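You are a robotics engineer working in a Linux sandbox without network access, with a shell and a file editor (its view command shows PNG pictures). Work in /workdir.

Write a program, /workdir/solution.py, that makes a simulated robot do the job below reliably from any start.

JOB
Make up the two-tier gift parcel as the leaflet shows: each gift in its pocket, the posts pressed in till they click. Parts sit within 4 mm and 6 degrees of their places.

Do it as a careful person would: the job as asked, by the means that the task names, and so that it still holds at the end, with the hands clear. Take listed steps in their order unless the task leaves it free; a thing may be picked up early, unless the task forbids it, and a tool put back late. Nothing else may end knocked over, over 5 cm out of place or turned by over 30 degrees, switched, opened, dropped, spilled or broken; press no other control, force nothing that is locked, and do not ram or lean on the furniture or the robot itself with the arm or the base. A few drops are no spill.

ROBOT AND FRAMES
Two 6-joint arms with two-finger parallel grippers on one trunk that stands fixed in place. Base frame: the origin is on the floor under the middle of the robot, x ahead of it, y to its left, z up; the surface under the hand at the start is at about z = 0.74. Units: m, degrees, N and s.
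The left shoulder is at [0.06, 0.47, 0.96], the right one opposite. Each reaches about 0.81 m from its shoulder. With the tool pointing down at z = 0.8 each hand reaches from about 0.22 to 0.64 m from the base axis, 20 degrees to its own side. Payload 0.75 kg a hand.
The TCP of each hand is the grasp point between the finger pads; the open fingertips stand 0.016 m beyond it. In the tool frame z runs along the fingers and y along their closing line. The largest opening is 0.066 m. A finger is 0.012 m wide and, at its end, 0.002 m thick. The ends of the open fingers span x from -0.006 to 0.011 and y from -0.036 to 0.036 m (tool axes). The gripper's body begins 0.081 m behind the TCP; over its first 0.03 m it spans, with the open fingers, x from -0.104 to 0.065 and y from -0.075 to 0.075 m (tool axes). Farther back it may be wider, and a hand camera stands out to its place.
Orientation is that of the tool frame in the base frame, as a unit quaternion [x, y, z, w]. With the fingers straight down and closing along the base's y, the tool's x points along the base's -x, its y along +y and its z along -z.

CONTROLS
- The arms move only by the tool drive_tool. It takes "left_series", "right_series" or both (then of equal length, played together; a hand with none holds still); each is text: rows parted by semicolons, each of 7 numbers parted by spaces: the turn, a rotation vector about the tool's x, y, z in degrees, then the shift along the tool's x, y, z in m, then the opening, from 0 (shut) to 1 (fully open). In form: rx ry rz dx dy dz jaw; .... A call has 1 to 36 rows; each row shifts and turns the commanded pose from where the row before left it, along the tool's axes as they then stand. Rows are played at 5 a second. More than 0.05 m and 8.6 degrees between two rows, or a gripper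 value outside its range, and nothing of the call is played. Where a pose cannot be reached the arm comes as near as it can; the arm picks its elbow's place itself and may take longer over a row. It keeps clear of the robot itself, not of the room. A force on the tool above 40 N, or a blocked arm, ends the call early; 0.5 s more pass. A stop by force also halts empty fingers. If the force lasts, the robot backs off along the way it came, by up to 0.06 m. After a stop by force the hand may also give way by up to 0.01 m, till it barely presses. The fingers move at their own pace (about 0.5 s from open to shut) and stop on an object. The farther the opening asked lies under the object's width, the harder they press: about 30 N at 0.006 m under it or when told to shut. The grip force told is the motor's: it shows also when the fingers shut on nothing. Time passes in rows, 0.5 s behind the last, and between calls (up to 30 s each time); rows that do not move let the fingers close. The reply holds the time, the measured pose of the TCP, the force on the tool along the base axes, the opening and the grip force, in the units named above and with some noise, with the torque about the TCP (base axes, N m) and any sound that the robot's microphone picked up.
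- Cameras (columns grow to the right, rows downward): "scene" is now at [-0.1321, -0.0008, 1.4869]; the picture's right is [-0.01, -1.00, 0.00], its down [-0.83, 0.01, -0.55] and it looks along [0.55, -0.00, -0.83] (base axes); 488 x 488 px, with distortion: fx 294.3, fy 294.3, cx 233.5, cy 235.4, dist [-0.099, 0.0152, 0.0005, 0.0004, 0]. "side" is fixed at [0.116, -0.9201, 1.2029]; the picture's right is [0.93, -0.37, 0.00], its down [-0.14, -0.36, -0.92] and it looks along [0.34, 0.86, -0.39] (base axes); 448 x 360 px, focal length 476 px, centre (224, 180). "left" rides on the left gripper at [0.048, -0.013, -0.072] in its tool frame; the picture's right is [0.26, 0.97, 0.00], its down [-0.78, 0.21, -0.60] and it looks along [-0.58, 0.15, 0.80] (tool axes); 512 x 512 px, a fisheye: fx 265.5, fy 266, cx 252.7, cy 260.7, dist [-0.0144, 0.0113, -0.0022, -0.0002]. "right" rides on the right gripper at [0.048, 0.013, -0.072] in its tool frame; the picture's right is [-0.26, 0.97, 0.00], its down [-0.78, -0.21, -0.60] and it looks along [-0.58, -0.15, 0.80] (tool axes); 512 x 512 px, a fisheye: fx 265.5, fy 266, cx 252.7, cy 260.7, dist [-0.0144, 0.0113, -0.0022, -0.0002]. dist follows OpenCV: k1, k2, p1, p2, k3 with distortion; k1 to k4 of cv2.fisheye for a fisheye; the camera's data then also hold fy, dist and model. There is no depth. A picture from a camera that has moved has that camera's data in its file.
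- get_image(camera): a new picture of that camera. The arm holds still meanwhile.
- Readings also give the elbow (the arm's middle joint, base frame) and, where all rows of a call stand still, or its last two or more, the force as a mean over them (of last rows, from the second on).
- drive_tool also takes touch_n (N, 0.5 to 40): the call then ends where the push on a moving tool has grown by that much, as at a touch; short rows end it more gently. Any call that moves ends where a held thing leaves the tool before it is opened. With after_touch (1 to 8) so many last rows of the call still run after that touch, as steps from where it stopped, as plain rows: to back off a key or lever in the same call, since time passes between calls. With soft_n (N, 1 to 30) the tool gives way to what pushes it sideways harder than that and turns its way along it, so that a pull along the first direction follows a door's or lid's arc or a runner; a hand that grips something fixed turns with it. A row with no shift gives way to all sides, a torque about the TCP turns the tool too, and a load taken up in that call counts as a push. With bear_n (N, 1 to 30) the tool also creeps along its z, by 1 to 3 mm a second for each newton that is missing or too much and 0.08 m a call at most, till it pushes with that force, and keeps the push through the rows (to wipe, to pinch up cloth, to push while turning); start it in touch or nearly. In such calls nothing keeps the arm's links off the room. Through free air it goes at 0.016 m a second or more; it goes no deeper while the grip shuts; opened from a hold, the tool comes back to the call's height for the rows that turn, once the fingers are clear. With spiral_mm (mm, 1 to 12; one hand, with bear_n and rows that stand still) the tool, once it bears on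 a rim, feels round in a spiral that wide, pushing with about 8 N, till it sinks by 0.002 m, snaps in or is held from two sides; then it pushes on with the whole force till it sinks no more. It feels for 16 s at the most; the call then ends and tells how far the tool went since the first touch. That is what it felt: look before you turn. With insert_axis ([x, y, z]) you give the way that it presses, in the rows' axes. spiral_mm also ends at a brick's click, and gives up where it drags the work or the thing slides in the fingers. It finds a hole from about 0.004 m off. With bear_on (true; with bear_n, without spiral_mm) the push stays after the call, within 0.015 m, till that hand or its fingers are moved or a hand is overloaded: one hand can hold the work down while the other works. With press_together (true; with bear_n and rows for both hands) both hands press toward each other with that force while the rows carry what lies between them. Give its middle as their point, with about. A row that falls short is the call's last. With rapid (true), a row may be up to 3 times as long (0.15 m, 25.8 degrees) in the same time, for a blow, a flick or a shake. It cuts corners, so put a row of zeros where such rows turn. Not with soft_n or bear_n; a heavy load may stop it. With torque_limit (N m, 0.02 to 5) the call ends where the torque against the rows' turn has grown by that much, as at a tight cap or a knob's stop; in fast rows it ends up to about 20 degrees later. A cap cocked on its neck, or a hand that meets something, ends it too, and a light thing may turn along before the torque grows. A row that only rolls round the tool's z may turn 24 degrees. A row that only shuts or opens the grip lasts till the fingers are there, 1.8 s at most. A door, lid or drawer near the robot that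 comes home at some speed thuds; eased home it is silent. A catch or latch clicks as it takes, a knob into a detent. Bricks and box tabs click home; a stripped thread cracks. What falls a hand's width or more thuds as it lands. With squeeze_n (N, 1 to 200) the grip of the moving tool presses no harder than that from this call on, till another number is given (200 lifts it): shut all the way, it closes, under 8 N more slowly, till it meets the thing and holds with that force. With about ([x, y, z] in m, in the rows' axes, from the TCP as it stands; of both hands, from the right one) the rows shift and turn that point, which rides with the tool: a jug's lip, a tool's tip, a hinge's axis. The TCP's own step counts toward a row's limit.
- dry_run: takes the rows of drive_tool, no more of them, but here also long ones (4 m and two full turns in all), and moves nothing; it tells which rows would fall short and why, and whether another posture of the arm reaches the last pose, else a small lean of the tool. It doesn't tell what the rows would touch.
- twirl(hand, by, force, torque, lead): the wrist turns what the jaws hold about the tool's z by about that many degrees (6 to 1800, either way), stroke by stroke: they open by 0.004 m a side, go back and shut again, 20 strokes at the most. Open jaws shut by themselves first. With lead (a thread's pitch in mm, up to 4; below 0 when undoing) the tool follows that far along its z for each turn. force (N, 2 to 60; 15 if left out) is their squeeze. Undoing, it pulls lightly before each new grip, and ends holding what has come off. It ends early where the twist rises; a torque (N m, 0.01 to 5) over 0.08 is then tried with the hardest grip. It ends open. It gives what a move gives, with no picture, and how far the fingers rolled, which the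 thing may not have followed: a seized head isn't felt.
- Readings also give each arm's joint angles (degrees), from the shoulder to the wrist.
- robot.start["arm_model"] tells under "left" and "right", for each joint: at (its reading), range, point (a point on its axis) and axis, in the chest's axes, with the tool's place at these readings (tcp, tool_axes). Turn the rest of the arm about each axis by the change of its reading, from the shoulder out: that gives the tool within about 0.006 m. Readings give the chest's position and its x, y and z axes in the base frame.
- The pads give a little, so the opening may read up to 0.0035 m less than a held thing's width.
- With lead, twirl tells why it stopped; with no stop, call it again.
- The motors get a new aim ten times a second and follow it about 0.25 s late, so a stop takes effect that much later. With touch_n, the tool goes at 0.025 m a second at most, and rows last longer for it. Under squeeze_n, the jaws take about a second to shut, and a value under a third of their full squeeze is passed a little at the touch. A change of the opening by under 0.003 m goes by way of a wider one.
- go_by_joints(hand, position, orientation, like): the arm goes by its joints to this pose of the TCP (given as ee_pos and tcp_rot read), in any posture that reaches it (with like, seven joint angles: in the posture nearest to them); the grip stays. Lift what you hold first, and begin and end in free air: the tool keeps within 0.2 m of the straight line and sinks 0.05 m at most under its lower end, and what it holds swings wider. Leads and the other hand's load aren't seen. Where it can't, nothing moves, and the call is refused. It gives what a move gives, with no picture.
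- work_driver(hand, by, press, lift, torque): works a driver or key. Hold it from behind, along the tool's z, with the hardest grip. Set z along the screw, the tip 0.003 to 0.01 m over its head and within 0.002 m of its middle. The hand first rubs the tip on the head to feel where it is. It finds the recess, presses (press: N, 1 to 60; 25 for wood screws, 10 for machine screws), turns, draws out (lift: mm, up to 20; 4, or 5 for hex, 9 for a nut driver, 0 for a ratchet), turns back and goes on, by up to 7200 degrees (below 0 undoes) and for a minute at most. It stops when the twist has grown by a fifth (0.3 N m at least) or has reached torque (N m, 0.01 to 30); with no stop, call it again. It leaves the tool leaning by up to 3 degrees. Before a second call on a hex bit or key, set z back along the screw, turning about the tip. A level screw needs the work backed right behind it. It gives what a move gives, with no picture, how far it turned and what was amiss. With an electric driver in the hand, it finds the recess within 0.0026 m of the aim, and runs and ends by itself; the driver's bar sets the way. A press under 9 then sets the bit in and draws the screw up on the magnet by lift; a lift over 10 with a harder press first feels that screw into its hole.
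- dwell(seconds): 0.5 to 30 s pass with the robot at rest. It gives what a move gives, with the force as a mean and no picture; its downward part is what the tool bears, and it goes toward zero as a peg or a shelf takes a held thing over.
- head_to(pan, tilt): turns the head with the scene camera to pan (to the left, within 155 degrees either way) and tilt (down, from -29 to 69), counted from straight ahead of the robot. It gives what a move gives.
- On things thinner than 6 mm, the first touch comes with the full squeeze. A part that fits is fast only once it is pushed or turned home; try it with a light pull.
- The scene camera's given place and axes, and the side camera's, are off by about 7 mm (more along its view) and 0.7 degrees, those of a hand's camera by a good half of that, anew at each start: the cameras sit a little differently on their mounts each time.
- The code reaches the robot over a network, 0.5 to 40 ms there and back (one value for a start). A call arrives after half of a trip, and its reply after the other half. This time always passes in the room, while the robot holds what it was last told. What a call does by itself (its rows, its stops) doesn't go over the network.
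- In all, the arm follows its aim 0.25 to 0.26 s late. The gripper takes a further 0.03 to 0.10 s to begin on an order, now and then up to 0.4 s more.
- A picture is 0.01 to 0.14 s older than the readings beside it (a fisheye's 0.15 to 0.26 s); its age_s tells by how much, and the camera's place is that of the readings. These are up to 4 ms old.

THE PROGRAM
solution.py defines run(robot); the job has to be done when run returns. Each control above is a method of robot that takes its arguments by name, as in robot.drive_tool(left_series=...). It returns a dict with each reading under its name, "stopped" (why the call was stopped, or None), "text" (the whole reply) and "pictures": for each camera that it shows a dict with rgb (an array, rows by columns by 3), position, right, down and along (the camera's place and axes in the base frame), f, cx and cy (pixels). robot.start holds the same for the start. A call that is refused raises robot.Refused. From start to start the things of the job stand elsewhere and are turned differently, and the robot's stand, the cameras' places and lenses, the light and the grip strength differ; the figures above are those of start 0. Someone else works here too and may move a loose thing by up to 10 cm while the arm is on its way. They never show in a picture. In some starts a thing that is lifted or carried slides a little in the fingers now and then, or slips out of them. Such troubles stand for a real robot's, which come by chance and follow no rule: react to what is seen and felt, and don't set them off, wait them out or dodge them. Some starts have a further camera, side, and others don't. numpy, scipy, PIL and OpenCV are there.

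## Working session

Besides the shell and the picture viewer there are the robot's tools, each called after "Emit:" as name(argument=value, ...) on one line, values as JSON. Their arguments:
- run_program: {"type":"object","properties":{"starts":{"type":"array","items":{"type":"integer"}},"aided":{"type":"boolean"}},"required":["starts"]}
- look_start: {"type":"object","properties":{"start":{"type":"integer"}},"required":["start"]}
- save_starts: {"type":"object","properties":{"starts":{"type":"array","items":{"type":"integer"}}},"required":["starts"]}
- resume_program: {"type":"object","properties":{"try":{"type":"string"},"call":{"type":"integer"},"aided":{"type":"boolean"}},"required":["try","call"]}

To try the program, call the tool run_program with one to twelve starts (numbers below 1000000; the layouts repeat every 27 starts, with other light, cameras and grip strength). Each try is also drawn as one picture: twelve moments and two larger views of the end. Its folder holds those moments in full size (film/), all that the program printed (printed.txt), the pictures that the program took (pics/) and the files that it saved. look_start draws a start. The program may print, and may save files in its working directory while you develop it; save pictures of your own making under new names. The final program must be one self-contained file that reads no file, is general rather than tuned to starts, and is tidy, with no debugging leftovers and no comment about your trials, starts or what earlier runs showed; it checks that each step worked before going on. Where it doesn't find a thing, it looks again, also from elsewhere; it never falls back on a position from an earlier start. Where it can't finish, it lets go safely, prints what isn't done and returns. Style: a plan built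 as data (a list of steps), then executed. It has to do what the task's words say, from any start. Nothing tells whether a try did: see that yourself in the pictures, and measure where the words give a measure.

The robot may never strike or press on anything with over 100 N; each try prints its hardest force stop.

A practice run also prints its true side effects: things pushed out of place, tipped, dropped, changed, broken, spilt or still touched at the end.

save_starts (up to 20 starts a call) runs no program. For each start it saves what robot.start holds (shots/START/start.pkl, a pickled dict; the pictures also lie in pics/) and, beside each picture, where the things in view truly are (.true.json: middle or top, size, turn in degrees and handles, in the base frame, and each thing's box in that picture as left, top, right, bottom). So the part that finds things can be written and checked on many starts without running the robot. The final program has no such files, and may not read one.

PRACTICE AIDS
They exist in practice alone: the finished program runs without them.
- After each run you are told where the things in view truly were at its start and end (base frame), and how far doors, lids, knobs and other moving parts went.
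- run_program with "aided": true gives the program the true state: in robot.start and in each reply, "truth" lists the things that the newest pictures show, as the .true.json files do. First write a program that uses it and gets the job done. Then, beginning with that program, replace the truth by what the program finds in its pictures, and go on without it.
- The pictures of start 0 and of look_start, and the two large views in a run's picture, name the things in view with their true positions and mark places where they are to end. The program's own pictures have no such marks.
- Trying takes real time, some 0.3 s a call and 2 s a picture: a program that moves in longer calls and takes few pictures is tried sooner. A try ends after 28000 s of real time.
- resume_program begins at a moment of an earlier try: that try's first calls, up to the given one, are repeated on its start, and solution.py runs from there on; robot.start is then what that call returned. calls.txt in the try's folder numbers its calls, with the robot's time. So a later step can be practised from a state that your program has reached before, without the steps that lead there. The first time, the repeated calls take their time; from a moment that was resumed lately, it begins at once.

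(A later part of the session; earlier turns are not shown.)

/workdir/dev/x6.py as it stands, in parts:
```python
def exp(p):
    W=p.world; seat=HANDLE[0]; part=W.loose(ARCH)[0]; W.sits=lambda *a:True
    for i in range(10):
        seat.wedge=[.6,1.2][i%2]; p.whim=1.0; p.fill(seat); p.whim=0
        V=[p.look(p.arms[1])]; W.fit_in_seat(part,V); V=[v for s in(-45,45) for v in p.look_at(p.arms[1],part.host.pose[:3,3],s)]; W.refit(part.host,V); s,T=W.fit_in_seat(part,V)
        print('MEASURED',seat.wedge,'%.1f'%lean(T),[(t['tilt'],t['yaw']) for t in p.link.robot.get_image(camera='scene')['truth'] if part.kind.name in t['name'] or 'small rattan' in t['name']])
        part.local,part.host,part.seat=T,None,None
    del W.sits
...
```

Emit:
run_program(starts=[10,111], aided=true)

```text
start 10: the program ran to its end; ended at 827 s after 509 calls; force stops 0; side effects: none; picture: runs/041_start10/film.png
truly, at the start (base frame, m): large rattan tray middle [0.436, 0.006, 0.756], turned -91.0 degrees; tea carton middle [0.722, 0.337, 0.778], turned -40.0 degrees; coffee carton middle [0.407, 0.509, 0.778], turned -114.0 degrees; date carton middle [0.559, 0.491, 0.778], turned -125.0 degrees; small jam jar middle [0.304, 0.432, 0.776], turned -113.0 degrees; small honey jar middle [0.576, 0.183, 0.776], turned -64.0 degrees; small jam jar middle [0.408, 0.304, 0.776], turned -85.0 degrees; small honey jar middle [0.398, 0.227, 0.776], turned -7.0 degrees; small rattan tray middle [0.337, -0.3, 0.764], turned -90.0 degrees; sweet carton middle [0.422, 0.386, 0.775], turned -88.0 degrees; sweet carton middle [0.589, -0.063, 0.767], turned -87.0 degrees; sweet carton middle [0.638, 0.256, 0.767], turned 137.0 degrees; sweet carton middle [0.475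, 0.207, 0.775], turned 74.0 degrees; sweet carton middle [0.493, 0.322, 0.775], turned 125.0 degrees; greeting sign middle [0.457, -0.395, 0.771], turned -90.0 degrees; rattan arch middle [0.552, -0.3, 0.8], turned -90.0 degrees
truly, at the end (base frame, m): large rattan tray middle [0.436, 0.006, 0.756], turned -91.0 degrees; tea carton middle [0.722, 0.337, 0.778], turned -40.0 degrees; coffee carton middle [0.407, 0.509, 0.778], turned -114.0 degrees; date carton middle [0.559, 0.491, 0.778], turned -125.0 degrees; small jam jar middle [0.304, 0.432, 0.776], turned -113.0 degrees; small honey jar middle [0.576, 0.183, 0.776], turned -64.0 degrees; small jam jar middle [0.408, 0.304, 0.776], turned -85.0 degrees; small honey jar middle [0.398, 0.227, 0.776], turned -7.0 degrees; small rattan tray middle [0.328, -0.306, 0.764], turned -72.0 degrees; sweet carton middle [0.422, 0.386, 0.775], turned -88.0 degrees; sweet carton middle [0.589, -0.063, 0.767], turned -87.0 degrees; sweet carton middle [0.638, 0.256, 0.767], turned 137.0 degrees; sweet carton middle [0.475, 0.207, 0.775], turned 74.0 degrees; sweet carton middle [0.493, 0.322, 0.775], turned 125.0 degrees; greeting sign middle [0.457, -0.395, 0.771], turned -90.0 degrees; rattan arch middle [0.329, -0.307, 0.806], turned -72.0 degrees

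start 111: the program ran to its end; ended at 810 s after 495 calls; force stops 0; side effects: none; picture: runs/041_start111/film.png
truly, at the start (base frame, m): large rattan tray middle [0.479, 0.063, 0.756], turned 83.0 degrees; tea carton middle [0.585, 0.467, 0.786], turned 31.0 degrees; coffee carton middle [0.631, 0.381, 0.786], turned -102.0 degrees; date carton middle [0.603, 0.303, 0.786], turned 40.0 degrees; small jam jar middle [0.477, 0.378, 0.776], turned 121.0 degrees; small honey jar middle [0.509, 0.253, 0.776], turned 170.0 degrees; small jam jar middle [0.414, 0.56, 0.768], turned 89.0 degrees; small honey jar middle [0.626, 0.182, 0.768], turned -6.0 degrees; small rattan tray middle [0.367, -0.306, 0.764], turned 103.0 degrees; sweet carton middle [0.33, 0.581, 0.767], turned -168.0 degrees; sweet carton middle [0.299, 0.503, 0.767], turned 80.0 degrees; sweet carton middle [0.702, 0.485, 0.767], turned -143.0 degrees; sweet carton middle [0.33, 0.057, 0.767], turned 94.0 degrees; sweet carton middle [0.631, 0.053, 0.767], turned -54.0 degrees; greeting sign middle [0.502, -0.343, 0.771], turned -90.0 degrees; rattan arch middle [0.597, -0.248, 0.8], turned -90.0 degrees
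truly, at the end (base frame, m): large rattan tray middle [0.479, 0.063, 0.756], turned 83.0 degrees; tea carton middle [0.585, 0.467, 0.786], turned 31.0 degrees; coffee carton middle [0.631, 0.381, 0.786], turned -102.0 degrees; date carton middle [0.603, 0.303, 0.786], turned 40.0 degrees; small jam jar middle [0.477, 0.378, 0.776], turned 121.0 degrees; small honey jar middle [0.509, 0.253, 0.776], turned 170.0 degrees; small jam jar middle [0.414, 0.56, 0.768], turned 89.0 degrees; small honey jar middle [0.626, 0.182, 0.768], turned -6.0 degrees; small rattan tray middle [0.354, -0.313, 0.764], turned 121.0 degrees; sweet carton middle [0.33, 0.581, 0.767], turned -168.0 degrees; sweet carton middle [0.299, 0.503, 0.767], turned 80.0 degrees; sweet carton middle [0.702, 0.485, 0.767], turned -143.0 degrees; sweet carton middle [0.33, 0.057, 0.767], turned 94.0 degrees; sweet carton middle [0.631, 0.053, 0.767], turned -54.0 degrees; greeting sign middle [0.502, -0.343, 0.771], turned -90.0 degrees; rattan arch middle [0.354, -0.313, 0.806], turned -58.0 degrees
```

```bash
cd /workdir; for f in runs/041*/out.txt; do grep -h -E "MEAS|Trace|Error|Could|LANDED|SHIFT|peck|FILL" $f | sed -E 's/ FILL.*(tilt [0-9]+) *$/\1/; s/  peck.*/p/; s/  LANDED arch//; s/MEASURED/M/' | cut -c1-130 | tr '\n' ' ' | sed 's/tilt/\ntilt/g'; echo; done
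```

```text
tilt 0  short 2.0 [-1.5 -1.   1.9 -0.9  1.4  1.2] M 0.6 0.4 [(0, -89.0), (0, -89.0)] 
tilt 6  short 1.0 [ 0.3 -0.5  1.  -0.1  0.1  2.8] M 1.2 0.1 [(0, -86.0), (0, -86.0)] 
tilt 6  short 1.4 [ 0.8  0.6  1.4 -0.7  0.6  1.6] M 0.6 0.2 [(0, -85.0), (0, -85.0)] 
tilt 0  short 1.9 [ 1.4 -0.4  1.9 -0.6  0.3  2.8] M 1.2 0.4 [(0, -83.0), (0, -82.0)] 
tilt 24  short 1.3 [ 0.  -1.3  1.3 -0.7  1.1  1. ] M 0.6 0.3 [(0, -82.0), (0, -82.0)] 
tilt 6  short 1.1 [ 2.2 -1.1  1.1 -0.5  0.2  3.2] M 1.2 0.5 [(0, -80.0), (1, -79.0)] 
tilt 12 p  short 1.5 [ 1.9  0.6  1.5  0.  -0.   1.9] M 0.6 4.4 [(0, -78.0), (5, -78.0)] 
tilt 6  short 1.5 [-0.9  0.3  1.5  0.1 -0.4  3.8] M 1.2 0.3 [(0, -76.0), (0, -75.0)] 
tilt 6  short 1.6 [-0.9 -0.8  1.5 -0.9  0.9  1.4] M 0.6 0.3 [(0, -75.0), (0, -74.0)] 
tilt 0  short 2.1 [-0.3 -1.2  2.1 -0.4  1.1  2.7] M 1.2 0.5 [(0, -72.0), (0, -72.0)] 

tilt 6  short 1.3 [ 0.6  0.2  1.3 -0.4 -0.2  2.1] M 0.6 0.2 [(0, 105.0), (0, -75.0)] 
tilt 6  short 0.8 [ 1.   0.7  0.8 -0.2 -0.1  3.8] M 1.2 0.1 [(0, 108.0), (0, -72.0)] 
tilt 18  short 0.4 [-1.2 -0.8  0.4  0.   0.2  1.5] M 0.6 0.4 [(0, 109.0), (0, -71.0)] 
tilt 12  short 0.9 [ 0.1 -1.   0.9 -0.5  0.7  3.2] M 1.2 0.2 [(0, 111.0), (0, -69.0)] 
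tilt 12  short 1.4 [-0.1 -0.6  1.4 -0.4  0.9  1.6] M 0.6 0.2 [(0, 112.0), (0, -68.0)] 
tilt 6  short 1.5 [-1.1 -0.7  1.5 -0.3  0.6  3.6] M 1.2 0.7 [(0, 115.0), (0, -65.0)] 
tilt 12  short 2.1 [-0.1 -0.3  2.1 -0.3  0.8  1.3] M 0.6 0.7 [(0, 115.0), (0, -64.0)] 
tilt 6  short 1.2 [ 0.5 -0.3  1.2 -0.6  0.7  3.5] M 1.2 1.0 [(0, 118.0), (0, -61.0)] 
tilt 5  short 1.8 [-0.9 -0.2  1.8 -0.5  0.6  1.2] M 0.6 0.6 [(0, 119.0), (0, -60.0)] 
tilt 6  short 1.9 [-0.7  0.4  1.9 -0.8  0.6  2.8] M 1.2 0.7 [(0, 121.0), (0, -58.0)] 
```

```bash
cd /workdir/dev; wc -l src/*; cat src/j_packer.py
```

```text
    31 src/a_head.py
    95 src/b_geometry.py
   130 src/c_shapes.py
   277 src/d_arm.py
   171 src/e_vision.py
   288 src/f_kinds.py
   265 src/g_finding.py
   261 src/h_world.py
   180 src/i_planning.py
   498 src/j_packer.py
  2196 total

# ---------------------------------------------------------------- the work

UNKNOWN = Solid(block((150, 900), (-750, 750), (0, 120)), pitch=1.0), shift(z=TABLE)      # where a lost part may be
ARM_GAP = 35 * MM
SLIP = 22 * MM      # a load is carried so much higher, as it may slide in the fingers
# How far a held part may be off, along the tool's axes: if it has stayed put, and if it has slid.
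IN_HAND = spread(1, 0.6, 1, 0.5, 1, 0.5), spread(6, 0.6, 6, 0.7, 7, 0.7)
ASKEW = spread(1.5, 1.5, 1.5, 3, 1, 3), spread(5, 3, 5, 14, 3, 14)
WATCHED = spread(2, 2, 2, 1, 1.5, 1), spread(6, 3, 6, 2, 7, 2)
SURVEY = {"left": [(0.33, 0.02), (0.58, 0.02), (0.66, 0.25), (0.48, 0.22), (0.33, 0.25), (0.36, 0.48), (0.52, 0.48), (0.68, 0.46)],
          "right": [(0.5, -0.45), (0.52, -0.25), (0.58, -0.05), (0.36, -0.05)]}


def viewpoints(arm, target, rise, nearest):
    """Poses from which a hand's camera shows a point, with the bearing and the cost of each."""
    bearing, slope, distance, roll = grid(range(-105, 106, 15), range(30, 81, 10), (0, 0.04, 0.1, 0.17), (-30, 0, 30)).T
    tools = (shift(*target) @ turn("z", heading(target - arm.shoulder) + bearing) @ turn("y", 90 + slope)
             @ turn("z", 90 + roll) @ shift(z=-nearest - distance) @ turn("x", -18) @ inverse(arm.mount))
    costs, chosen = abs(slope - rise) / 15 + 20 * distance + abs(roll) / 60, arm.reaches(tools)
    return tools[chosen], bearing[chosen], costs[chosen]


class Packer:
    """The skills from which the plan is made."""

    def __init__(self, robot):
        self.link, self.world = Link(robot), World()
        self.arms = [Arm(self.link, side) for side in SHOULDERS]
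        self.sited = False
        self.taken_from = None      # the pose at which the last part was picked up
        self.whim = 0.0             # grows with each failure, so that another grasp is tried
        self.surveys = 0            # each one looks from another side

    # ------------------------------------------------------------ going and looking

    def swing(self, arm, joints):
        """Goes to joint angles high above the table, before anything on it is known."""
        poses = arm.forward(np.linspace(arm.joints, joints, int(abs(joints - arm.joints).max() / 7) + 3)[1:])
        arm.follow(arm.nearest(shift(z=np.maximum(BLIND_HEIGHT - poses[:, 2, 3], 0)) @ poses), rests=2)

    def rise(self, arm, joints, height):
        """The way straight up from joint angles to a height."""
        pose = arm.forward(joints)
        climb = max(height - pose[2, 3], 0)
        return arm.nearest(shift(z=np.linspace(0, climb, int(climb / 0.025) + 2)) @ pose)

    def route(self, arm, start, goal, terrain):
        """Joint angles that lead up, across as low as is clear, and down."""
        for height in np.arange(0.78, 1.2, 0.02):
            up, down = self.rise(arm, start, height), self.rise(arm, goal, height)[::-1]
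            across = np.linspace(up[-1], down[0], 3 * int(abs((up[-1] - down[0]) / [4, 4, 5, 7, 7, 8]).max()) + 4)
            sunk = carry(shift(z=-SLIP) @ arm.forward(across) @ arm.load.local, arm.load.kind.shell) if arm.load else np.zeros((1, 0, 3))
            if not (terrain.hits(arm.skin(across, arm.width), 3).any() or terrain.hits(sunk, 3).any()):
                return np.r_[up[1:], across[::3], down]
        raise Trouble(f"the {arm.side} arm finds no clear way")

    def travel(self, arm, joints, more=()):
        """Goes to joint angles, after the other arm has made way."""
        if abs(self.other(arm).joints - PARKED[self.other(arm).side]).max() > 8 and joints is not PARKED[arm.side]:
            self.park(self.other(arm), more)
        arm.follow(self.route(arm, arm.joints, joints, Terrain([*self.world.bodies([arm.load]), *more])), rests=2)
        if norm(arm.skin(arm.joints, OPENING) - arm.skin(joints, OPENING))[:len(BODY_SKIN)].max() > 14 * MM:
            trace('  ASTRAY',arm.joints-joints)  #D
            arm.aim_known = False
            arm.anchor()
            arm.slide(arm.forward(joints), rests=2)

    def park(self, arm, more=()):
        self.travel(arm, PARKED[arm.side], more)

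    def look(self, arm):
        return View(self.link.picture(arm.side), arm)

    def look_at(self, arm, target, bearing=0):
        """A view of a point, as nearly as can be from the given side of the arm."""
        terrain = Terrain([*self.world.bodies(), UNKNOWN])
        tools, bearings, costs = viewpoints(arm, target, 55, 0.25)
        for joints in arm.solve(tools[np.argsort(costs + abs(bearings - bearing) / 30)]):
            skin = arm.skin(joints[None], OPENING)
            if not terrain.hits(skin, 3).any() and (self.world.fixtures or (abs(skin[..., :2]) < BLIND_REACH).all()):
                self.travel(arm, joints, [UNKNOWN])
                return [self.look(arm)]
        return []

    def watch(self, holder, rim):
        """Two views of an arm's load and of the rim below it, taken by the other arm from unlike sides."""
        arm, part, terrain = self.other(holder), holder.load, Terrain(self.world.bodies())
        marks = carry(part.pose, part.kind.skin)
        marks = marks[marks[:, 2] <= np.percentile(marks[:, 2], 30) + 5 * MM]
        marks = np.r_[marks, marks * [1, 1, 0] + [0, 0, rim + 3 * MM]]
        taken = cKDTree(np.vstack(holder.skin(holder.nearest(shift(z=np.arange(-0.03, 0.07, 0.03)) @ holder.pose), OPENING)))

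        def meets(joints):
            return np.isfinite(taken.query(arm.skin(joints, OPENING), distance_upper_bound=ARM_GAP)[0]).any(1)

        tools, bearings, costs = viewpoints(arm, np.r_[marks.mean(0)[:2], marks[:, 2].min()], 40, 0.14 + 0.7 * part.kind.radius)
        postures, screens = arm.solve(tools), [*self.world.screens([part]), *holder.bodies()]
        costs[terrain.hits(arm.skin(postures, OPENING), 3).any(1) | meets(postures)] = np.inf
        for index in np.flatnonzero(np.isfinite(costs)):
            costs[index] += 8 * hidden(carry(tools[index], arm.mount[:3, 3]), marks, screens).mean()
        alike, views = 6 * np.cos(np.radians(bearings[:, None] - bearings)) ** 2, []
        with_other = (alike + costs).min(1, initial=np.inf)
        arm.set_jaw(OPENING, rests=0)
        while len(views) < 2 and np.isfinite(costs).any():
            index = (costs + with_other).argmin()
            costs[index], path = np.inf, self.route(arm, arm.joints, postures[index], terrain)
            if not meets(np.r_[path, self.route(arm, postures[index], PARKED[arm.side], terrain)]).any():
                arm.follow(path, rests=2)
                views.append(self.look(arm))
                with_other = alike[index]
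        return views

    def other(self, arm):
        return self.arms[arm is self.arms[0]]

    def nearest_arm(self, pose):
        return min(self.arms, key=lambda arm: norm(arm.shoulder - pose[:3, 3]))

    # ------------------------------------------------------------ getting to know the table

    def spot_trays(self, side):
        """The rough poses of the trays, from the head's camera."""
        self.link.call("head_to", pan=8 * side, tilt=48)
        scene, poses = View(self.link.picture("scene")), {}
        for tray, ground in (LARGE_TRAY, TABLE), (SMALL_TRAY, TABLE + BOARD):
            poses[tray] = spot_tray(scene, tray, ground + tray.foot, list(poses.items()))
        return poses

    def calibrate(self, side):
        """Finds the trays, and from many views of them the errors of the arms and their cameras."""
        for arm in self.arms:
            arm.anchor()
            self.swing(arm, PARKED[arm.side])
        poses, sightings = self.spot_trays(side), []
        left, right = self.arms
        for arm, counts in (right, {SMALL_TRAY: 4, LARGE_TRAY: 6}), (left, {LARGE_TRAY: 8}):
            views = []
            for tray, count in counts.items():
                for joints in calibration_postures(arm, poses[tray][:3, 3], count):
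                    self.swing(arm, joints)
                    views.append(self.look(arm))
                    found = sight_tray(views[-1], tray, poses[tray])
                    if found.quality > 0.5:
                        sightings.append((arm, views[-1], tray, found))
            calibrate_mount(arm, views)
            arm.balance = colour_balance(views)
            if arm is right:
                self.swing(arm, PARKED[arm.side])
        poses, result = calibrate_arms(self.arms, sightings, poses)
        trace('  calibrated',len(sightings),'rms %.2f'%np.sqrt((result.fun**2).mean()),*[a.offsets for a in self.arms])  #D
        self.world.parts = [Part(tray, pose) for tray, pose in poses.items()]
        for arm, view, _, _ in sightings:
            view.attach(arm)
        return [view for _, view, _, _ in sightings]

    def survey(self):
        """Looks over the whole table, checks the known parts and seeks the others."""
        world, side = self.world, np.sin(2 * self.surveys)
        self.surveys += 1
        views = [] if world.parts else self.calibrate(side)
        for arm in self.arms:
            for place in SURVEY[arm.side]:
                views += self.look_at(arm, np.r_[place, TABLE + 0.02], 35 * side)
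        fixtures, edge = find_fixtures(views)
        if world.under_way:
            del fixtures[LEAFLET]
        else:
            world.edge = edge
        world.fixtures.update(fixtures)
        keep('survey',views)  #D
        large, small, *others = world.parts
        for tray in [small] if small.seat else [large, small]:
            if not world.refit(tray, views) and not world.shows_contents(tray, views):
                views += self.find_again(tray, views)
        if small.seat:
            large.pose, small.local = small.pose @ inverse(small.seat.local), small.seat.local
        for part in others:
            world.confirm(part, views)
        doubtful = world.seek(views, 1.2 * SURE, world.seek(views, 1.5 * SURE))
        for (_, pose), bearing in itertools.product(doubtful, (-50, 0, 50)):
            views += self.look_at(self.nearest_arm(pose), pose[:3, 3], bearing)
        if doubtful: keep('survey',views)  #D
        world.seek(views, 0.75 * SURE, doubtful)
        if world.lacking():
            raise Trouble(f"a {world.lacking()[0].name} is not found")

    def look_round(self, tray):
        """Views of a tray from four sides."""
        return [view for arm in self.arms[::-1] for side in (-45, 45) for view in self.look_at(arm, tray.pose[:3, 3], side)]

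    def find_again(self, tray, views):
        """Finds a tray that the views do not show well where it stood; gives the closer views taken for that."""
        others = [body for body in self.world.bodies([tray, tray.host]) if isinstance(body[0], Tray)]
        yaws = heading(tray.pose[:3, 0]) + np.arange(-60, 61, 3)
        for tray.pose in match_tray(views, tray.kind, tray.pose[2, 3], yaws, others)[1], tray.pose:
            closer = self.look_round(tray)
            if self.world.refit(tray, closer):
                return closer
        raise Trouble(f"the {tray.kind.name} is not found")

    def inspect(self, seats):
        """Looks at the parcel from four sides, and checks that the parts sit in their seats."""
        parts = [part for part in self.world.parts if part.seat in seats and not self.world.covered(part)]
        if parts:
            views = self.look_round(parts[0].host)
            self.world.refit(parts[0].host, views)
            for part in parts:
                if not self.world.sits(part, views):
                    raise Trouble(f"the {part.kind.name} does not sit in its place")

    def stand_clear(self):
        for arm in self.arms:
            self.park(arm, [UNKNOWN])

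    # ------------------------------------------------------------ handling

    def hover_over(self, arm, tool):
        """Takes the open hand to the lowest clear place above a pose."""
        hovers = arm.nearest(shift(z=np.arange(0.055, 0.25, 0.01)) @ tool)
        arm.set_jaw(OPENING, rests=0)
        self.travel(arm, hovers[Terrain(self.world.bodies()).hits(arm.skin(hovers, OPENING), 3)[:, -1].argmin()])
        arm.anchor()

    def pinch(self, arm, tool, opening):
        """Lowers the open hand to a pose and shuts it."""
        upward = unit(np.cross(np.cross(tool[:3, 1], [0, 0, 1]), tool[:3, 1]))
        arm.set_jaw(opening, rests=int(opening < OPENING))
        short = arm.slide(shift(*LIFT * upward) @ tool, shift(*10 * MM * upward) @ tool, step=7 * MM, rests=1, learn=True)
        arm.slide(tool, step=5 * MM, rests=1, trim=np.clip(0.9 * short, -1, 1))
        trace('  at grasp',off(arm.pose,tool),short,'F',arm.push)  #D
        if norm((arm.pose - tool)[:3, 3]) > 9 * MM:
            raise Trouble(f"the {arm.side} hand does not get down to its part")
        arm.set_jaw(0)

    def pick(self, move):
        """Looks at the part from above, grasps it and lifts it."""
        arm, part, grasp, world = move.arm, move.part, move.grasp, self.world
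        tool = part.pose @ grasp.pose
        self.hover_over(arm, tool)
        if not world.refit(part, [self.look(arm)]):
            world.forget(part)
            raise Trouble(f"the {part.kind.name} has moved")
        planned, tool = tool, part.pose @ grasp.pose
        if norm((tool - planned)[:3, 3]) > 5 * MM or angle_between(tool, planned) > 4:
            raise Shifted(f"the {part.kind.name} is not quite where it was")
        self.pinch(arm, tool, grasp.opening)
        trace('  closed %.1f of %.1f'%(arm.width*1e3,grasp.width*1e3),off(arm.pose,tool))  #D
        if not max(grasp.width - 5.5 * MM, 0.7 * MM) < arm.width < grasp.width + (3 + 0.7 * grasp.skew) * MM:
            raise Trouble(f"the fingers missed the {part.kind.name}")
        arm.held_width, self.taken_from, world.under_way = arm.width, part.pose, True
        astray = untwist(inverse(tool) @ arm.pose) * [1, 0, 1, 0, 1, 0]
        arm.load, part.host, part.local = part, arm, inverse(grasp.pose @ twist(astray))

    def lift(self, arm, height=LIFT):
        arm.slide(shift(z=height) @ arm.pose, step=5 * MM, rests=1)

    def check_grip(self, arm, views, doubts=IN_HAND, landmarks=()):
        """Fits the held part anew, as it may have slid in the fingers; tells whether it was seen well."""
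        part, screens = arm.load, [*self.world.screens([arm.load]), *fingers_at(arm.pose, arm.width)]
        sureness, pose = track(part.kind, part.pose, views, screens, doubts, axes=arm.pose, landmarks=landmarks)
        if sureness < FAIRLY_SURE and len(views) > 1 and isinstance(part.kind, Painted):
            found = find_in_hand(part.kind, part.pose, arm.pose, views, screens)
            trace('  sought in hand %.2f'%found[0])  #D
            if found[0] > SURE:
                sureness, pose = track(part.kind, found[1], views, screens, doubts, axes=arm.pose, landmarks=landmarks)
        trace('  in hand',len(views),'%.2f'%sureness,six(inverse(arm.pose)@pose@inverse(part.local)),'w %.1f'%(arm.width*1e3),'loose'*track.loose,*(refine.note if landmarks else ())); [shot(v,'hand %s %.2f'%(part.kind.name,sureness),(part.kind,pose),(part.kind,part.pose)) for v in views]  #D
        if sureness > 0.5 * FAIRLY_SURE:
            part.pose = pose
        return sureness > FAIRLY_SURE

    def release(self, arm, opening, host=None, seat=None):
        """Lets go and draws the hand up."""
        arm.load.attach(host, seat)
        arm.load = None
        arm.set_jaw(opening)
        arm.slide(shift(z=2 * LIFT) @ arm.pose, step=8 * MM, rests=2)
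        arm.anchor()

    def hover(self, arm, goal, depth):
        self.travel(arm, arm.nearest(shift(z=depth + LIFT) @ goal @ inverse(arm.load.local)))

    def put(self, arm, goal, opening, depth=0.0, doubts=IN_HAND):
        self.lift(arm)
        self.hover(arm, goal, depth)
        if not self.check_grip(arm, [self.look(arm)], doubts):
            self.check_grip(arm, [*self.watch(arm, TABLE), self.look(arm)], doubts)
        arm.poise(goal, depth)
        short = arm.land(goal, depth)
        trace('  set down, short %.1f'%(short*1e3))  #D
        self.release(arm, opening)

    def set_down(self, move):
        self.pick(move)
        self.put(move.arm, move.way[-1], move.grasp.opening, doubts=ASKEW if move.grasp.skew else IN_HAND)
        if not self.world.refit(move.part, [self.look(move.arm)]):
            self.world.forget(move.part)
            raise Trouble(f"the {move.part.kind.name} did not stay where it was put")

    def let_go(self):
        """After a mishap: puts back what a hand still holds, and draws the hands up."""
        for arm in sorted(self.arms, key=lambda each: each.load is not None):
            if arm.load and arm.holds:
                self.put(arm, self.taken_from, arm.width + 14 * MM, 14 * MM * (arm.load.kind in HOLDER_PLACES and lean(self.taken_from) < 10))
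            elif arm.load:
                arm.load.host, arm.load.local, arm.load = None, self.taken_from, None
            arm.set_jaw(arm.width + 14 * MM)
            self.lift(arm, 2 * LIFT)
            arm.anchor()

    def recover(self):
        for _ in range(3):
            with contextlib.suppress(Trouble):
                return self.let_go()

    def line_up(self, arm, tray, local, depth, watched):
        """Poises the load over its place in a tray, after a look at both."""
        self.hover(arm, tray.pose @ local, depth)
        views = [self.look(arm)]
        seen = [self.check_grip(arm, views), self.world.refit(tray, views)]
        arm.poise(tray.pose @ local, depth + SLIP * (not seen[0]))
        if watched or not all(seen):
            views = [*self.watch(arm, (tray.pose @ local)[2, 3] - arm.load.kind.foot + depth), self.look(arm)]
            if not (self.world.refit(tray, views) or seen[1] or self.world.shows_contents(tray, views)):
                raise Trouble(f"the {tray.kind.name} has moved")
            if not self.check_grip(arm, views, WATCHED, self.world.landmarks(tray)) and not seen[0] and not self.whim:
                raise Trouble(f"the {arm.load.kind.name} is not seen well in the hand")
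        if not seen[0]:
            arm.poise(tray.pose @ local, depth)

    def insert(self, move, seat):
        arm, part, world = move.arm, move.part, self.world
        tray = world.tray(seat.tray)
        local, plain = inverse(tray.pose) @ move.way[-1], part.kind in GIFTS and lean(part.pose) < 3
        self.pick(move)
        self.lift(arm)
        for attempt in range(5):
            self.line_up(arm, tray, local, seat.depth, attempt or not plain)
            goal, clicks = tray.pose @ local, self.link.clicks
            short = arm.land(goal, seat.depth, wedge=seat.wedge)
            trace('  LANDED',part.kind.name,'short %.1f'%(short*1e3),off(part.pose,goal))  #D
            if short < HOME:
                break
            self.lift(arm)
            arm.anchor()
        else:
            raise Trouble(f"the {part.kind.name} does not go in")
        for _ in range(15 * seat.clicks):
            if self.link.clicks > clicks or arm.push > 22:
                break
            arm.play(arm.told_joints(arm.aim) + [0, 0.3, 0.13, 0, 0, 0])
            trace('  press',off(part.pose,goal),arm.push,self.link.clicks-clicks)  #D
        self.release(arm, move.grasp.opening, tray, seat)
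        part.local = local
        if not world.sits(part, [self.look(arm)]):
            self.inspect([seat])

    def set_aside(self, part, keep_free, depth=0):
        """Sets a gift down at a free spot; or else one that stands in the way of that."""
        move = plan_move(self.world, self.arms, part, None, True, keep_free, self.whim)
        if not move or depth > 3:
            raise Trouble(f"the {part.kind.name} is in the way")
        trace_move(move,'aside')  #D
        if move.blockers:
            self.set_aside(move.blockers[0], np.r_[keep_free, move.swept], depth + 1)
        else:
            self.set_down(move)

    # ------------------------------------------------------------ the steps

    def site_tray(self):
        """Sets the large tray down where both arms reach its places well."""
        if self.sited or self.whim > 1:
            return
        for _ in range(8):
            move = plan_site(self.world, self.arms)
            if move: trace_move(move,'site')  #D
            if not move or not move.blockers:
                break
            self.set_aside(move.blockers[0], move.swept)
        if move and not move.blockers:
            arm, tray = move.arm, move.part
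            self.pick(move)
            way = [shift(z=20 * MM) @ pose @ inverse(tray.local) for pose in (tray.pose, *move.way)]
            arm.slide(way[0], step=3 * MM, rests=1)
            trace('  lifted',off(arm.pose,way[0]),arm.lead)  #D
            arm.slide(*way[1:], step=6 * MM, swivel=3, rests=2)
            trace('  carried',off(arm.pose,way[-1]),arm.lead)  #D
            self.check_grip(arm, [self.look(arm)])
            arm.poise(move.way[-1], 0.0)
            arm.land(move.way[-1], 0.0, TOUCH + 2)
            self.release(arm, move.grasp.opening)
            tray.pose = move.way[-1]
            if not self.world.refit(tray, [self.look(arm)]):
                raise Trouble("the large tray did not stay where it was put")
        self.sited = True

    def make_room(self):
        """Sets aside the gifts that the parcel would hem in."""
        world, tray = self.world, self.world.tray(LARGE_TRAY)
        if self.whim > 1 or any(part.seat for part in world.parts):
            return
        for part in [part for kind in GIFTS for part in world.loose(kind)] * 2:
            if norm((part.pose - tray.pose)[:3, 3]) < 0.3 and hemmed_in(world, self.arms, part):
                self.set_aside(part, carry(tray.pose, 1.25 * LARGE_TRAY.points))

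    def fill(self, seat):
        """Brings a part of the right kind to its seat."""
        world = self.world
        for _ in range(8):
            goal, parts = world.place_of(seat), world.loose(seat.kind)
            if not parts:
                raise Trouble(f"no {seat.kind.name} is found")
            for by_stages in False, True:
                moves = [plan_move(world, self.arms, part, goal, by_stages, whim=self.whim) for part in parts]
                move = min(filter(None, moves), key=lambda each: each.cost, default=None)
                if move and move.cost < 2 * MOVE_COST + 1:
                    break
            if not move:
                raise Trouble(f"no way is found to bring the {seat.kind.name} to its place")
            trace_move(move,'fill')  #D
            if move.blockers:
                self.set_aside(move.blockers[0], move.swept)
            elif norm(move.way[-1][:3, 3] - goal[:3, 3]) > MM:
                self.set_down(move)
            else:
                return self.insert(move, seat)
        raise Trouble(f"the {seat.kind.name} does not get nearer to its place")

    def fill_all(self, seats):
        """Fills seats, the farthest from the arm that brings their parts first."""
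        shoulder = SHOULDERS["left" if seats[0].kind in GIFTS else "right"]
        for seat in sorted(seats, key=lambda each: -norm(self.world.place_of(each)[:3, 3] - shoulder)):
            if not self.world.seated(seat):
                checkpoint(self,seat.kind.name)  #D
                self.fill(seat)


# ---------------------------------------------------------------- the plan

CARTONS = seats((TEA, COFFEE, DATES), LARGE_TRAY, CARTON_POCKETS)
JARS = seats((JAM, HONEY, JAM, HONEY), LARGE_TRAY, JAR_POCKETS)
POSTS = seats([POST] * 4, LARGE_TRAY, POST_HOLES, depth=14 * MM, clicks=True)
UPPER_TIER = Seat(SMALL_TRAY, LARGE_TRAY, shift(0, 35 * MM, 83 * MM + SMALL_TRAY.foot), 20 * MM)
SWEETS = seats((BLUE, PINK, ORANGE, PINK, BLUE), SMALL_TRAY, SWEET_POCKETS)
GREETING = seats([SIGN], SMALL_TRAY, [SLOT])
HANDLE = seats([ARCH], SMALL_TRAY, [SMALL_TRAY.insert], wedge=0.8)
LOWER_TIER = CARTONS + JARS + POSTS
ROWS = CARTONS, JARS, POSTS, [UPPER_TIER], SWEETS, GREETING, HANDLE
SEATS = sum(ROWS, [])

PLAN = [
    ("find the parts", Packer.survey),
    ("set the large tray within reach", Packer.site_tray),
    ("make room round it", Packer.make_room),
    ("put the cartons in the back row", Packer.fill_all, CARTONS),
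    ("put the jars in the front row", Packer.fill_all, JARS),
    ("press the posts in till they click", Packer.fill_all, POSTS),
    ("check the lower tier", Packer.inspect, LOWER_TIER),
    ("set the small tray on the posts", Packer.fill_all, [UPPER_TIER]),
    ("put the sweets in the small tray", Packer.fill_all, SWEETS),
    ("stand the sign in its slot", Packer.fill_all, GREETING),
    ("set the arch in its holes", Packer.fill_all, HANDLE),
    ("check the upper tier", Packer.inspect, SWEETS + GREETING + HANDLE),
    ("take the hands away", Packer.stand_clear),
]
MISHAPS_PER_STEP = 6


def execute(packer, plan):
    """Works through the plan, from its top again after each mishap; gives the steps left undone."""
    mishaps, index = Counter(), 0
    while index < len(plan) and mishaps[index] < MISHAPS_PER_STEP:
        words, skill, *arguments = plan[index]
        try:
            checkpoint(packer,words)  #D
            skill(packer, *arguments)
            index += 1
        except Shifted:
            print('  SHIFTED')  #D
            mishaps[index] += 0.2
        except Trouble as trouble:
            print(f"Could not {words}: {trouble}.")
            packer.whim = 0.5 * int(mishaps[index])
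            mishaps[index], index = mishaps[index] + 1, 0
            packer.recover()
    return plan[index:index + 1] + plan[max(index + 1, *mishaps, 0):]


def run(robot):
    packer = Packer(robot)
    undone = execute(packer, PLAN)
    if undone:
        with contextlib.suppress(Trouble):
            packer.stand_clear()
        print("Not done: " + "; ".join(words for words, *_ in undone) + ".")
    else:
        print("The parcel is made up.")
```

```bash
cd /workdir/dev; cat src/h_world.py; cat mk.sh; cat ed.py
```

```text
# ---------------------------------------------------------------- what stands where

SURE, FAIRLY_SURE = 0.3, 0.2      # how sure a new find must be, and how sure one in the expected place


@dataclass(eq=False)
class Seat:
    """A part's place in a tray."""
    kind: Kind
    tray: Tray
    local: np.ndarray       # the part's pose in the tray's frame
    depth: float            # how far it goes in
    clicks: bool = False
    wedge: float = 0.0      # the turn at each step down that sets its legs against the walls, so that it cannot lean

    @property
    def in_parcel(self):
        """The part's pose in the large tray's frame."""
        return self.local if self.tray is LARGE_TRAY else UPPER_TIER.local @ self.local


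def seats(kinds, tray, hollows, depth=None, **options):
    depth = depth or tray.depth
    return [Seat(kind, tray, shift(hollow.x * MM, hollow.y * MM, kind.foot - depth), depth, **options)
            for kind, hollow in zip(kinds, hollows)]


@dataclass(eq=False)
class Part:
    kind: Kind
    local: np.ndarray       # the pose in the host's frame
    host: object = None     # the tray that it sits in, or the arm that holds it
    seat: Seat = None

    @property
    def pose(self):
        return self.host.pose @ self.local if self.host else self.local

    @pose.setter
    def pose(self, pose):
        self.local = inverse(self.host.pose) @ pose if self.host else pose

    def attach(self, host, seat=None):
        pose = self.pose
        self.host, self.seat = host, seat
        self.pose = pose


class Terrain:
    """The heights of bodies on the table, each grown by several margins."""

    MARGINS = np.array([1.5, 4, 8, 16]) * MM
    CELL, CORNER, SHAPE = 2 * MM, np.array([0.0, -0.8]), np.array([500, 800])

    def __init__(self, fixed, movable=()):
        self.movable = list(movable)
        self.heights = np.tile(np.float32(TABLE + self.MARGINS), (*self.SHAPE, 1))
        self.owners = np.full(self.heights.shape, -1, np.int8)
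        owned = [(-1, *body) for body in fixed] + [(index, part.kind, part.pose) for index, part in enumerate(movable)]
        for owner, solid, pose in owned:
            for corners, planes in zip(solid.pieces, solid.planes):
                self.add(owner, carry(pose, corners), planes @ inverse(pose))

    def add(self, owner, corners, planes):
        low, high = self.cells(np.array([corners.min(0) - 0.02, corners.max(0) + 0.02]))
        window = tuple(map(slice, low, high))
        places = np.dstack(np.mgrid[window]) * self.CELL + self.CORNER
        slopes = np.where(abs(planes[:, 2]) < 1e-6, 1e-6, planes[:, 2])
        limits = (self.MARGINS[:, None] - (places @ planes[:, :2].T + planes[:, 3])[:, :, None]) / slopes
        top, bottom = limits[..., slopes > 0].min(-1), limits[..., slopes < 0].max(-1)
        higher = (top > bottom) & (top > self.heights[window])
        self.heights[window][higher], self.owners[window][higher] = top[higher], owner

    def cells(self, points):
        return np.clip(np.int32((points[..., :2] - self.CORNER) / self.CELL + 0.5), 0, self.SHAPE - 1)

    def under(self, points):
        """The height of what lies under the points."""
        return self.heights[(*np.moveaxis(self.cells(points), -1, 0), 0)] - self.MARGINS[0]

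    def room(self, points):
        """How many of the margins each point keeps."""
        return (points[..., 2:] > self.heights[tuple(np.moveaxis(self.cells(points), -1, 0))]).sum(-1)

    def hits(self, points, margins):
        """For each set of points, which movable parts, and last whether any fixed body, are within the margins."""
        where = *np.moveaxis(self.cells(points), -1, 0), margins
        inside, hit = points[..., 2] < self.heights[where], np.zeros((len(points), len(self.movable) + 1), bool)
        hit[inside.nonzero()[0], self.owners[where][inside]] = True
        return hit


class World:
    """What is known to stand on the table."""

    def __init__(self):
        self.parts, self.fixtures, self.edge = [], {}, None
        self.under_way = False      # whether any part has been picked up

    def loose(self, kind):
        return [part for part in self.parts if part.kind is kind and not part.host]

    def tray(self, kind):
        for part in self.parts:
            if part.kind is kind:
                return part
        raise Trouble(f"the {kind.name} is not found")

    def forget(self, part):
        """Leaves a part to be sought anew; a tray is sought where it was."""
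        if not isinstance(part.kind, Tray):
            self.parts.remove(part)

    def seated(self, seat):
        return any(part.seat is seat for part in self.parts)

    def covered(self, part):
        """Whether a part is in the lower tier, with the upper tier over it."""
        return part.seat in LOWER_TIER and self.seated(UPPER_TIER)

    def bodies(self, but=()):
        return [(part.kind, part.pose) for part in self.parts if part not in but] + list(self.fixtures.items())

    def screens(self, but=()):
        """The bodies that can hide a part."""
        return [body for body in self.bodies(but) if body[0] not in (GIFT_BOARD, PARTS_BOARD, WALLS)]

    def terrain(self, but=(), more=()):
        movable = [part for kind in GIFTS for part in self.loose(kind) if part not in but]
        return Terrain([*self.bodies([*but, *movable]), *more], movable)

    def inland(self, points):
        """How far the points lie from the table's near edge."""
        return carry(inverse(self.edge), points)[..., 0]

    def settled(self, kind, pose):
        """The nearby pose in which a part rests flat on the table or a board, if there is one."""
        up, flat = pose[2, :3], kind.flat_side(pose)
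        rest = pose @ twist(np.r_[0, 0, 0, unit(np.cross(flat, up)) * np.arccos(min(flat @ up, 1))])
        points = carry(rest, kind.points)
        points = points[points[:, 2] < points[:, 2].min() + MM]
        over = [board.distance(carry(inverse(place), points) * [1, 1, 0] - [0, 0, BOARD / 2]) < -MM
                for board, place in self.fixtures.items() if board in (GIFT_BOARD, PARTS_BOARD)]
        share = np.any(over, axis=0).mean()
        drop = points[:, 2].min() - TABLE - BOARD * (share > 0)
        return shift(z=-drop) @ rest if flat @ up > 0.985 and abs(drop) < 4.5 * MM and not 0 < share < 0.6 else None

    def refit(self, part, views, screens=()):
        """Fits a part anew where it is thought to rest, and tells whether it is there."""
        kind, screens = part.kind, [*self.screens([part]), *screens]
        views, settled = best_views(views, kind, part.pose, screens), self.settled(kind, part.pose)
        if isinstance(kind, Tray):
            doubts = spread(1.5, 1.5, 1, 0.3, 0.3, 0.4), spread(8, 8, 1, 0.3, 0.3, 5)
        elif settled is None:
            doubts = spread(2, 2, 1, 2, 2, 3), spread(8, 8, 4, 6, 6, 12)
        else:
            doubts = spread(2, 2, 1, 0.4, 0.4, 3), spread(8, 8, 1, 0.4, 0.4, 12), spread(8, 8, 4, 6, 6, 12)
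        sureness, pose = track(kind, part.pose if settled is None else settled, views, screens, doubts)
        trace('  refit',kind.name,len(views),'%.2f'%sureness,off(pose,part.pose),'loose'*track.loose,'unsettled'*(settled is None)); [shot(v,'refit %s %.2f'%(kind.name,sureness),(kind,pose),(kind,part.pose)) for v in views[:2]]  #D
        if sureness > FAIRLY_SURE:
            part.pose = pose
        return sureness > FAIRLY_SURE

    def landmarks(self, tray):
        """A tray and the parts that are fast in it."""
        return [(part.kind, part.pose) for part in self.parts if part is tray or (part.host is tray and part.seat.clicks)]

    def shows_contents(self, tray, views):
        """Whether most of the parts in a tray that are in sight show where they should."""
        shown = []
        for part in self.parts:
            screens = self.screens([part])
            if part.host is tray and any(in_sight(view, part.kind, part.pose, screens) > 0.3 for view in views):
                shown.append(part.kind.filling(part.pose, views, screens) > SURE)
        trace('  contents',shown)  #D
        return sum(shown) > 0.6 * len(shown)

    def fit_in_seat(self, part, views):
        """How surely the views show a seated part, and at which pose; one that is out of sight is taken to sit."""
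        kind, screens = part.kind, self.screens([part])
        views = [view for view in views if in_sight(view, kind, part.pose, screens) > 0.3]
        if not views:
            return SURE, part.pose
        sureness, pose = track(kind, part.pose, best_views(views, kind, part.pose, screens, 4), screens,
                               (spread(1.5, 1.5, 1, 1, 1, 2), spread(8, 8, 10, 8, 8, 8)), lead=1.7)
        trace('  sits',part.kind.name,len(views),'%.2f'%sureness,off(pose,part.pose),'loose'*track.loose); shot(views[0],'sits %s %.2f'%(part.kind.name,sureness),(part.kind,pose),(part.kind,part.pose))  #D
        return sureness, pose

    def sits(self, part, views):
        """Whether a part is in its seat, unless the views clearly show otherwise."""
        kind, (sureness, pose) = part.kind, self.fit_in_seat(part, views)
        astray = (norm(carry(pose, kind.middle) - carry(part.pose, kind.middle)) > 5.5 * MM
                  or (angle_between(pose, part.pose) if kind.turns else lean(pose)) > 8)
        return sureness > 0.7 * FAIRLY_SURE and not astray

    def leaning(self, part, views):
        """By how many degrees a flat part leans in its seat."""
        pivot, angles, screens = part.pose @ shift(z=part.seat.depth / 2 - part.kind.foot), (0, -5, 5), self.screens([part])
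        finds = [refine(part.kind, pivot @ turn("x", angle) @ inverse(pivot) @ part.pose, views, screens, spread(1.5, 1.5, 1, 2, 0.5, 0.5),
                        axes=part.pose, landmarks=self.landmarks(part.host)) for angle in angles]
        trace('  leaning',part.kind.name,*['%.2f %.1f'%(s,six(inverse(part.pose)@p)[3]) for s,p in finds])  #D
        return lean(inverse(part.pose) @ max(finds, key=first)[1])

    def confirm(self, part, views):
        """Checks on a known part, which may have left its seat or its place altogether."""
        if self.covered(part) or (part.seat and self.sits(part, views)):
            return
        if part.seat:
            part.local, part.host, part.seat = self.fit_in_seat(part, views)[1], None, None
        if not self.refit(part, views):
            self.forget(part)

    def lacking(self):
        """The kinds of the parts whose whereabouts are not known."""
        return list((Counter(seat.kind for seat in SEATS) - Counter(part.kind for part in self.parts)).elements())

    def place_of(self, seat):
        return self.tray(seat.tray).pose @ seat.local

    def add(self, kind, pose):
        """Enters a found part; one that lies in a seat for it, and needs no click, is taken as seated."""
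        self.parts.append(Part(kind, pose))
        for seat in SEATS:
            if seat.kind is kind and not seat.clicks and norm((self.place_of(seat) - pose)[:3, 3]) < HOME and lean(pose) < 8:
                self.parts[-1] = Part(kind, seat.local, self.tray(seat.tray), seat)

    def seek(self, views, least, doubtful=()):
        """Looks for the parts that are lacking, also at doubtful finds; gives the best doubtful find of each kind."""
        kinds = self.lacking()
        ground = grid(MAP_XS[::2], MAP_YS[::2], [0.0]).reshape(len(MAP_XS[::2]), -1, 3)
        ground[..., 2] = Terrain([body for body in self.bodies() if body[0] not in (HOLDERS, LEAFLET, WALLS)]).under(ground)
        left, right = (norm((ground - shoulder)[..., :2]) for shoulder in SHOULDERS.values())
        off_leaflet = LEAFLET.distance(carry(inverse(self.fixtures[LEAFLET]), ground + [0, 0, 0.02])) > 0
        possible, screens = ((left < 0.88) | (right < 0.62)) & (self.inland(ground) > 0) & off_leaflet, self.screens()
        finds = [(*refine(kind, pose, best_views(views, kind, pose, screens), screens), kind) for kind, pose in doubtful]
        finds = [(sureness * plausibility(kind, pose), pose, kind) for sureness, pose, kind in finds]
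        for kind in dict.fromkeys(kinds):
            votes = np.max([votes_for(kind, rest, ground, views) for rest in kind.rests[:2]], axis=0)
            likely = possible & (votes > max(0.02, 0.25 * votes[possible].max()))
            places = peaks(votes[likely], ground[likely], kinds.count(kind) + 5, 0.035)
            places += [carry(self.fixtures[HOLDERS], place) for place in HOLDER_PLACES.get(kind, ())]
            places += [self.place_of(seat)[:3, 3] - [0, 0, kind.foot] for seat in SEATS
                       if self.under_way and seat.kind.foot == kind.foot and not self.seated(seat)]
            finds += [(*examine(kind, place, views, screens), kind) for place in places]
        doubtful = {}
        for sureness, pose, kind in sorted(finds, key=first, reverse=True):
            if sureness > 0 and kind in kinds and self.has_room(kind, pose):
                trace('  find',kind.name,'%.2f'%sureness,pose[:3,3]*1e3,'lean %.0f'%lean(pose),'+' if sureness > least else '')  #D
                if sureness > least:
                    self.add(kind, pose)
                    kinds.remove(kind)
                else:
                    doubtful.setdefault(kind, pose)
        return list(doubtful.items())

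    def has_room(self, kind, pose):
        """Whether a part could be at the pose without lying inside something known."""
        points = carry(pose, kind.skin)
        inside = [solid.distance(carry(inverse(place), points)) < -MM for solid, place in self.bodies() if solid is not HOLDERS]
        return np.any([points[:, 2] < TABLE - 4 * MM, *inside], axis=0).mean() < 0.15
# usage: mk.sh STOP RESUME
cd /workdir/dev; (echo "import os; os.environ['OMP_NUM_THREADS']=os.environ['OPENBLAS_NUM_THREADS']='1'"; cat src/*.py h.py dbg.py; echo "STOP=${1:-9}; RESUME={$2}"; [ -n "$3" ] && cat $3) > ../solution.py; python3 -m py_compile ../solution.py
def ed(f,*pairs):
    p='/workdir/dev/src/'+f if '/' not in f else f
    import glob; p=glob.glob(p+'*')[0]; s=open(p).read()
    for a,b in zip(pairs[::2],pairs[1::2]):
        if '…' in a:
            x,y=a.split('…'); assert s.count(x)==1,(s.count(x),x); i=s.index(x); j=s.index(y,i+len(x))+len(y) if y else len(s); s=s[:i]+b+s[j:]
        else:
            assert s.count(a)==1,(s.count(a),a); s=s.replace(a,b)
    open(p,'w').write(s)
```

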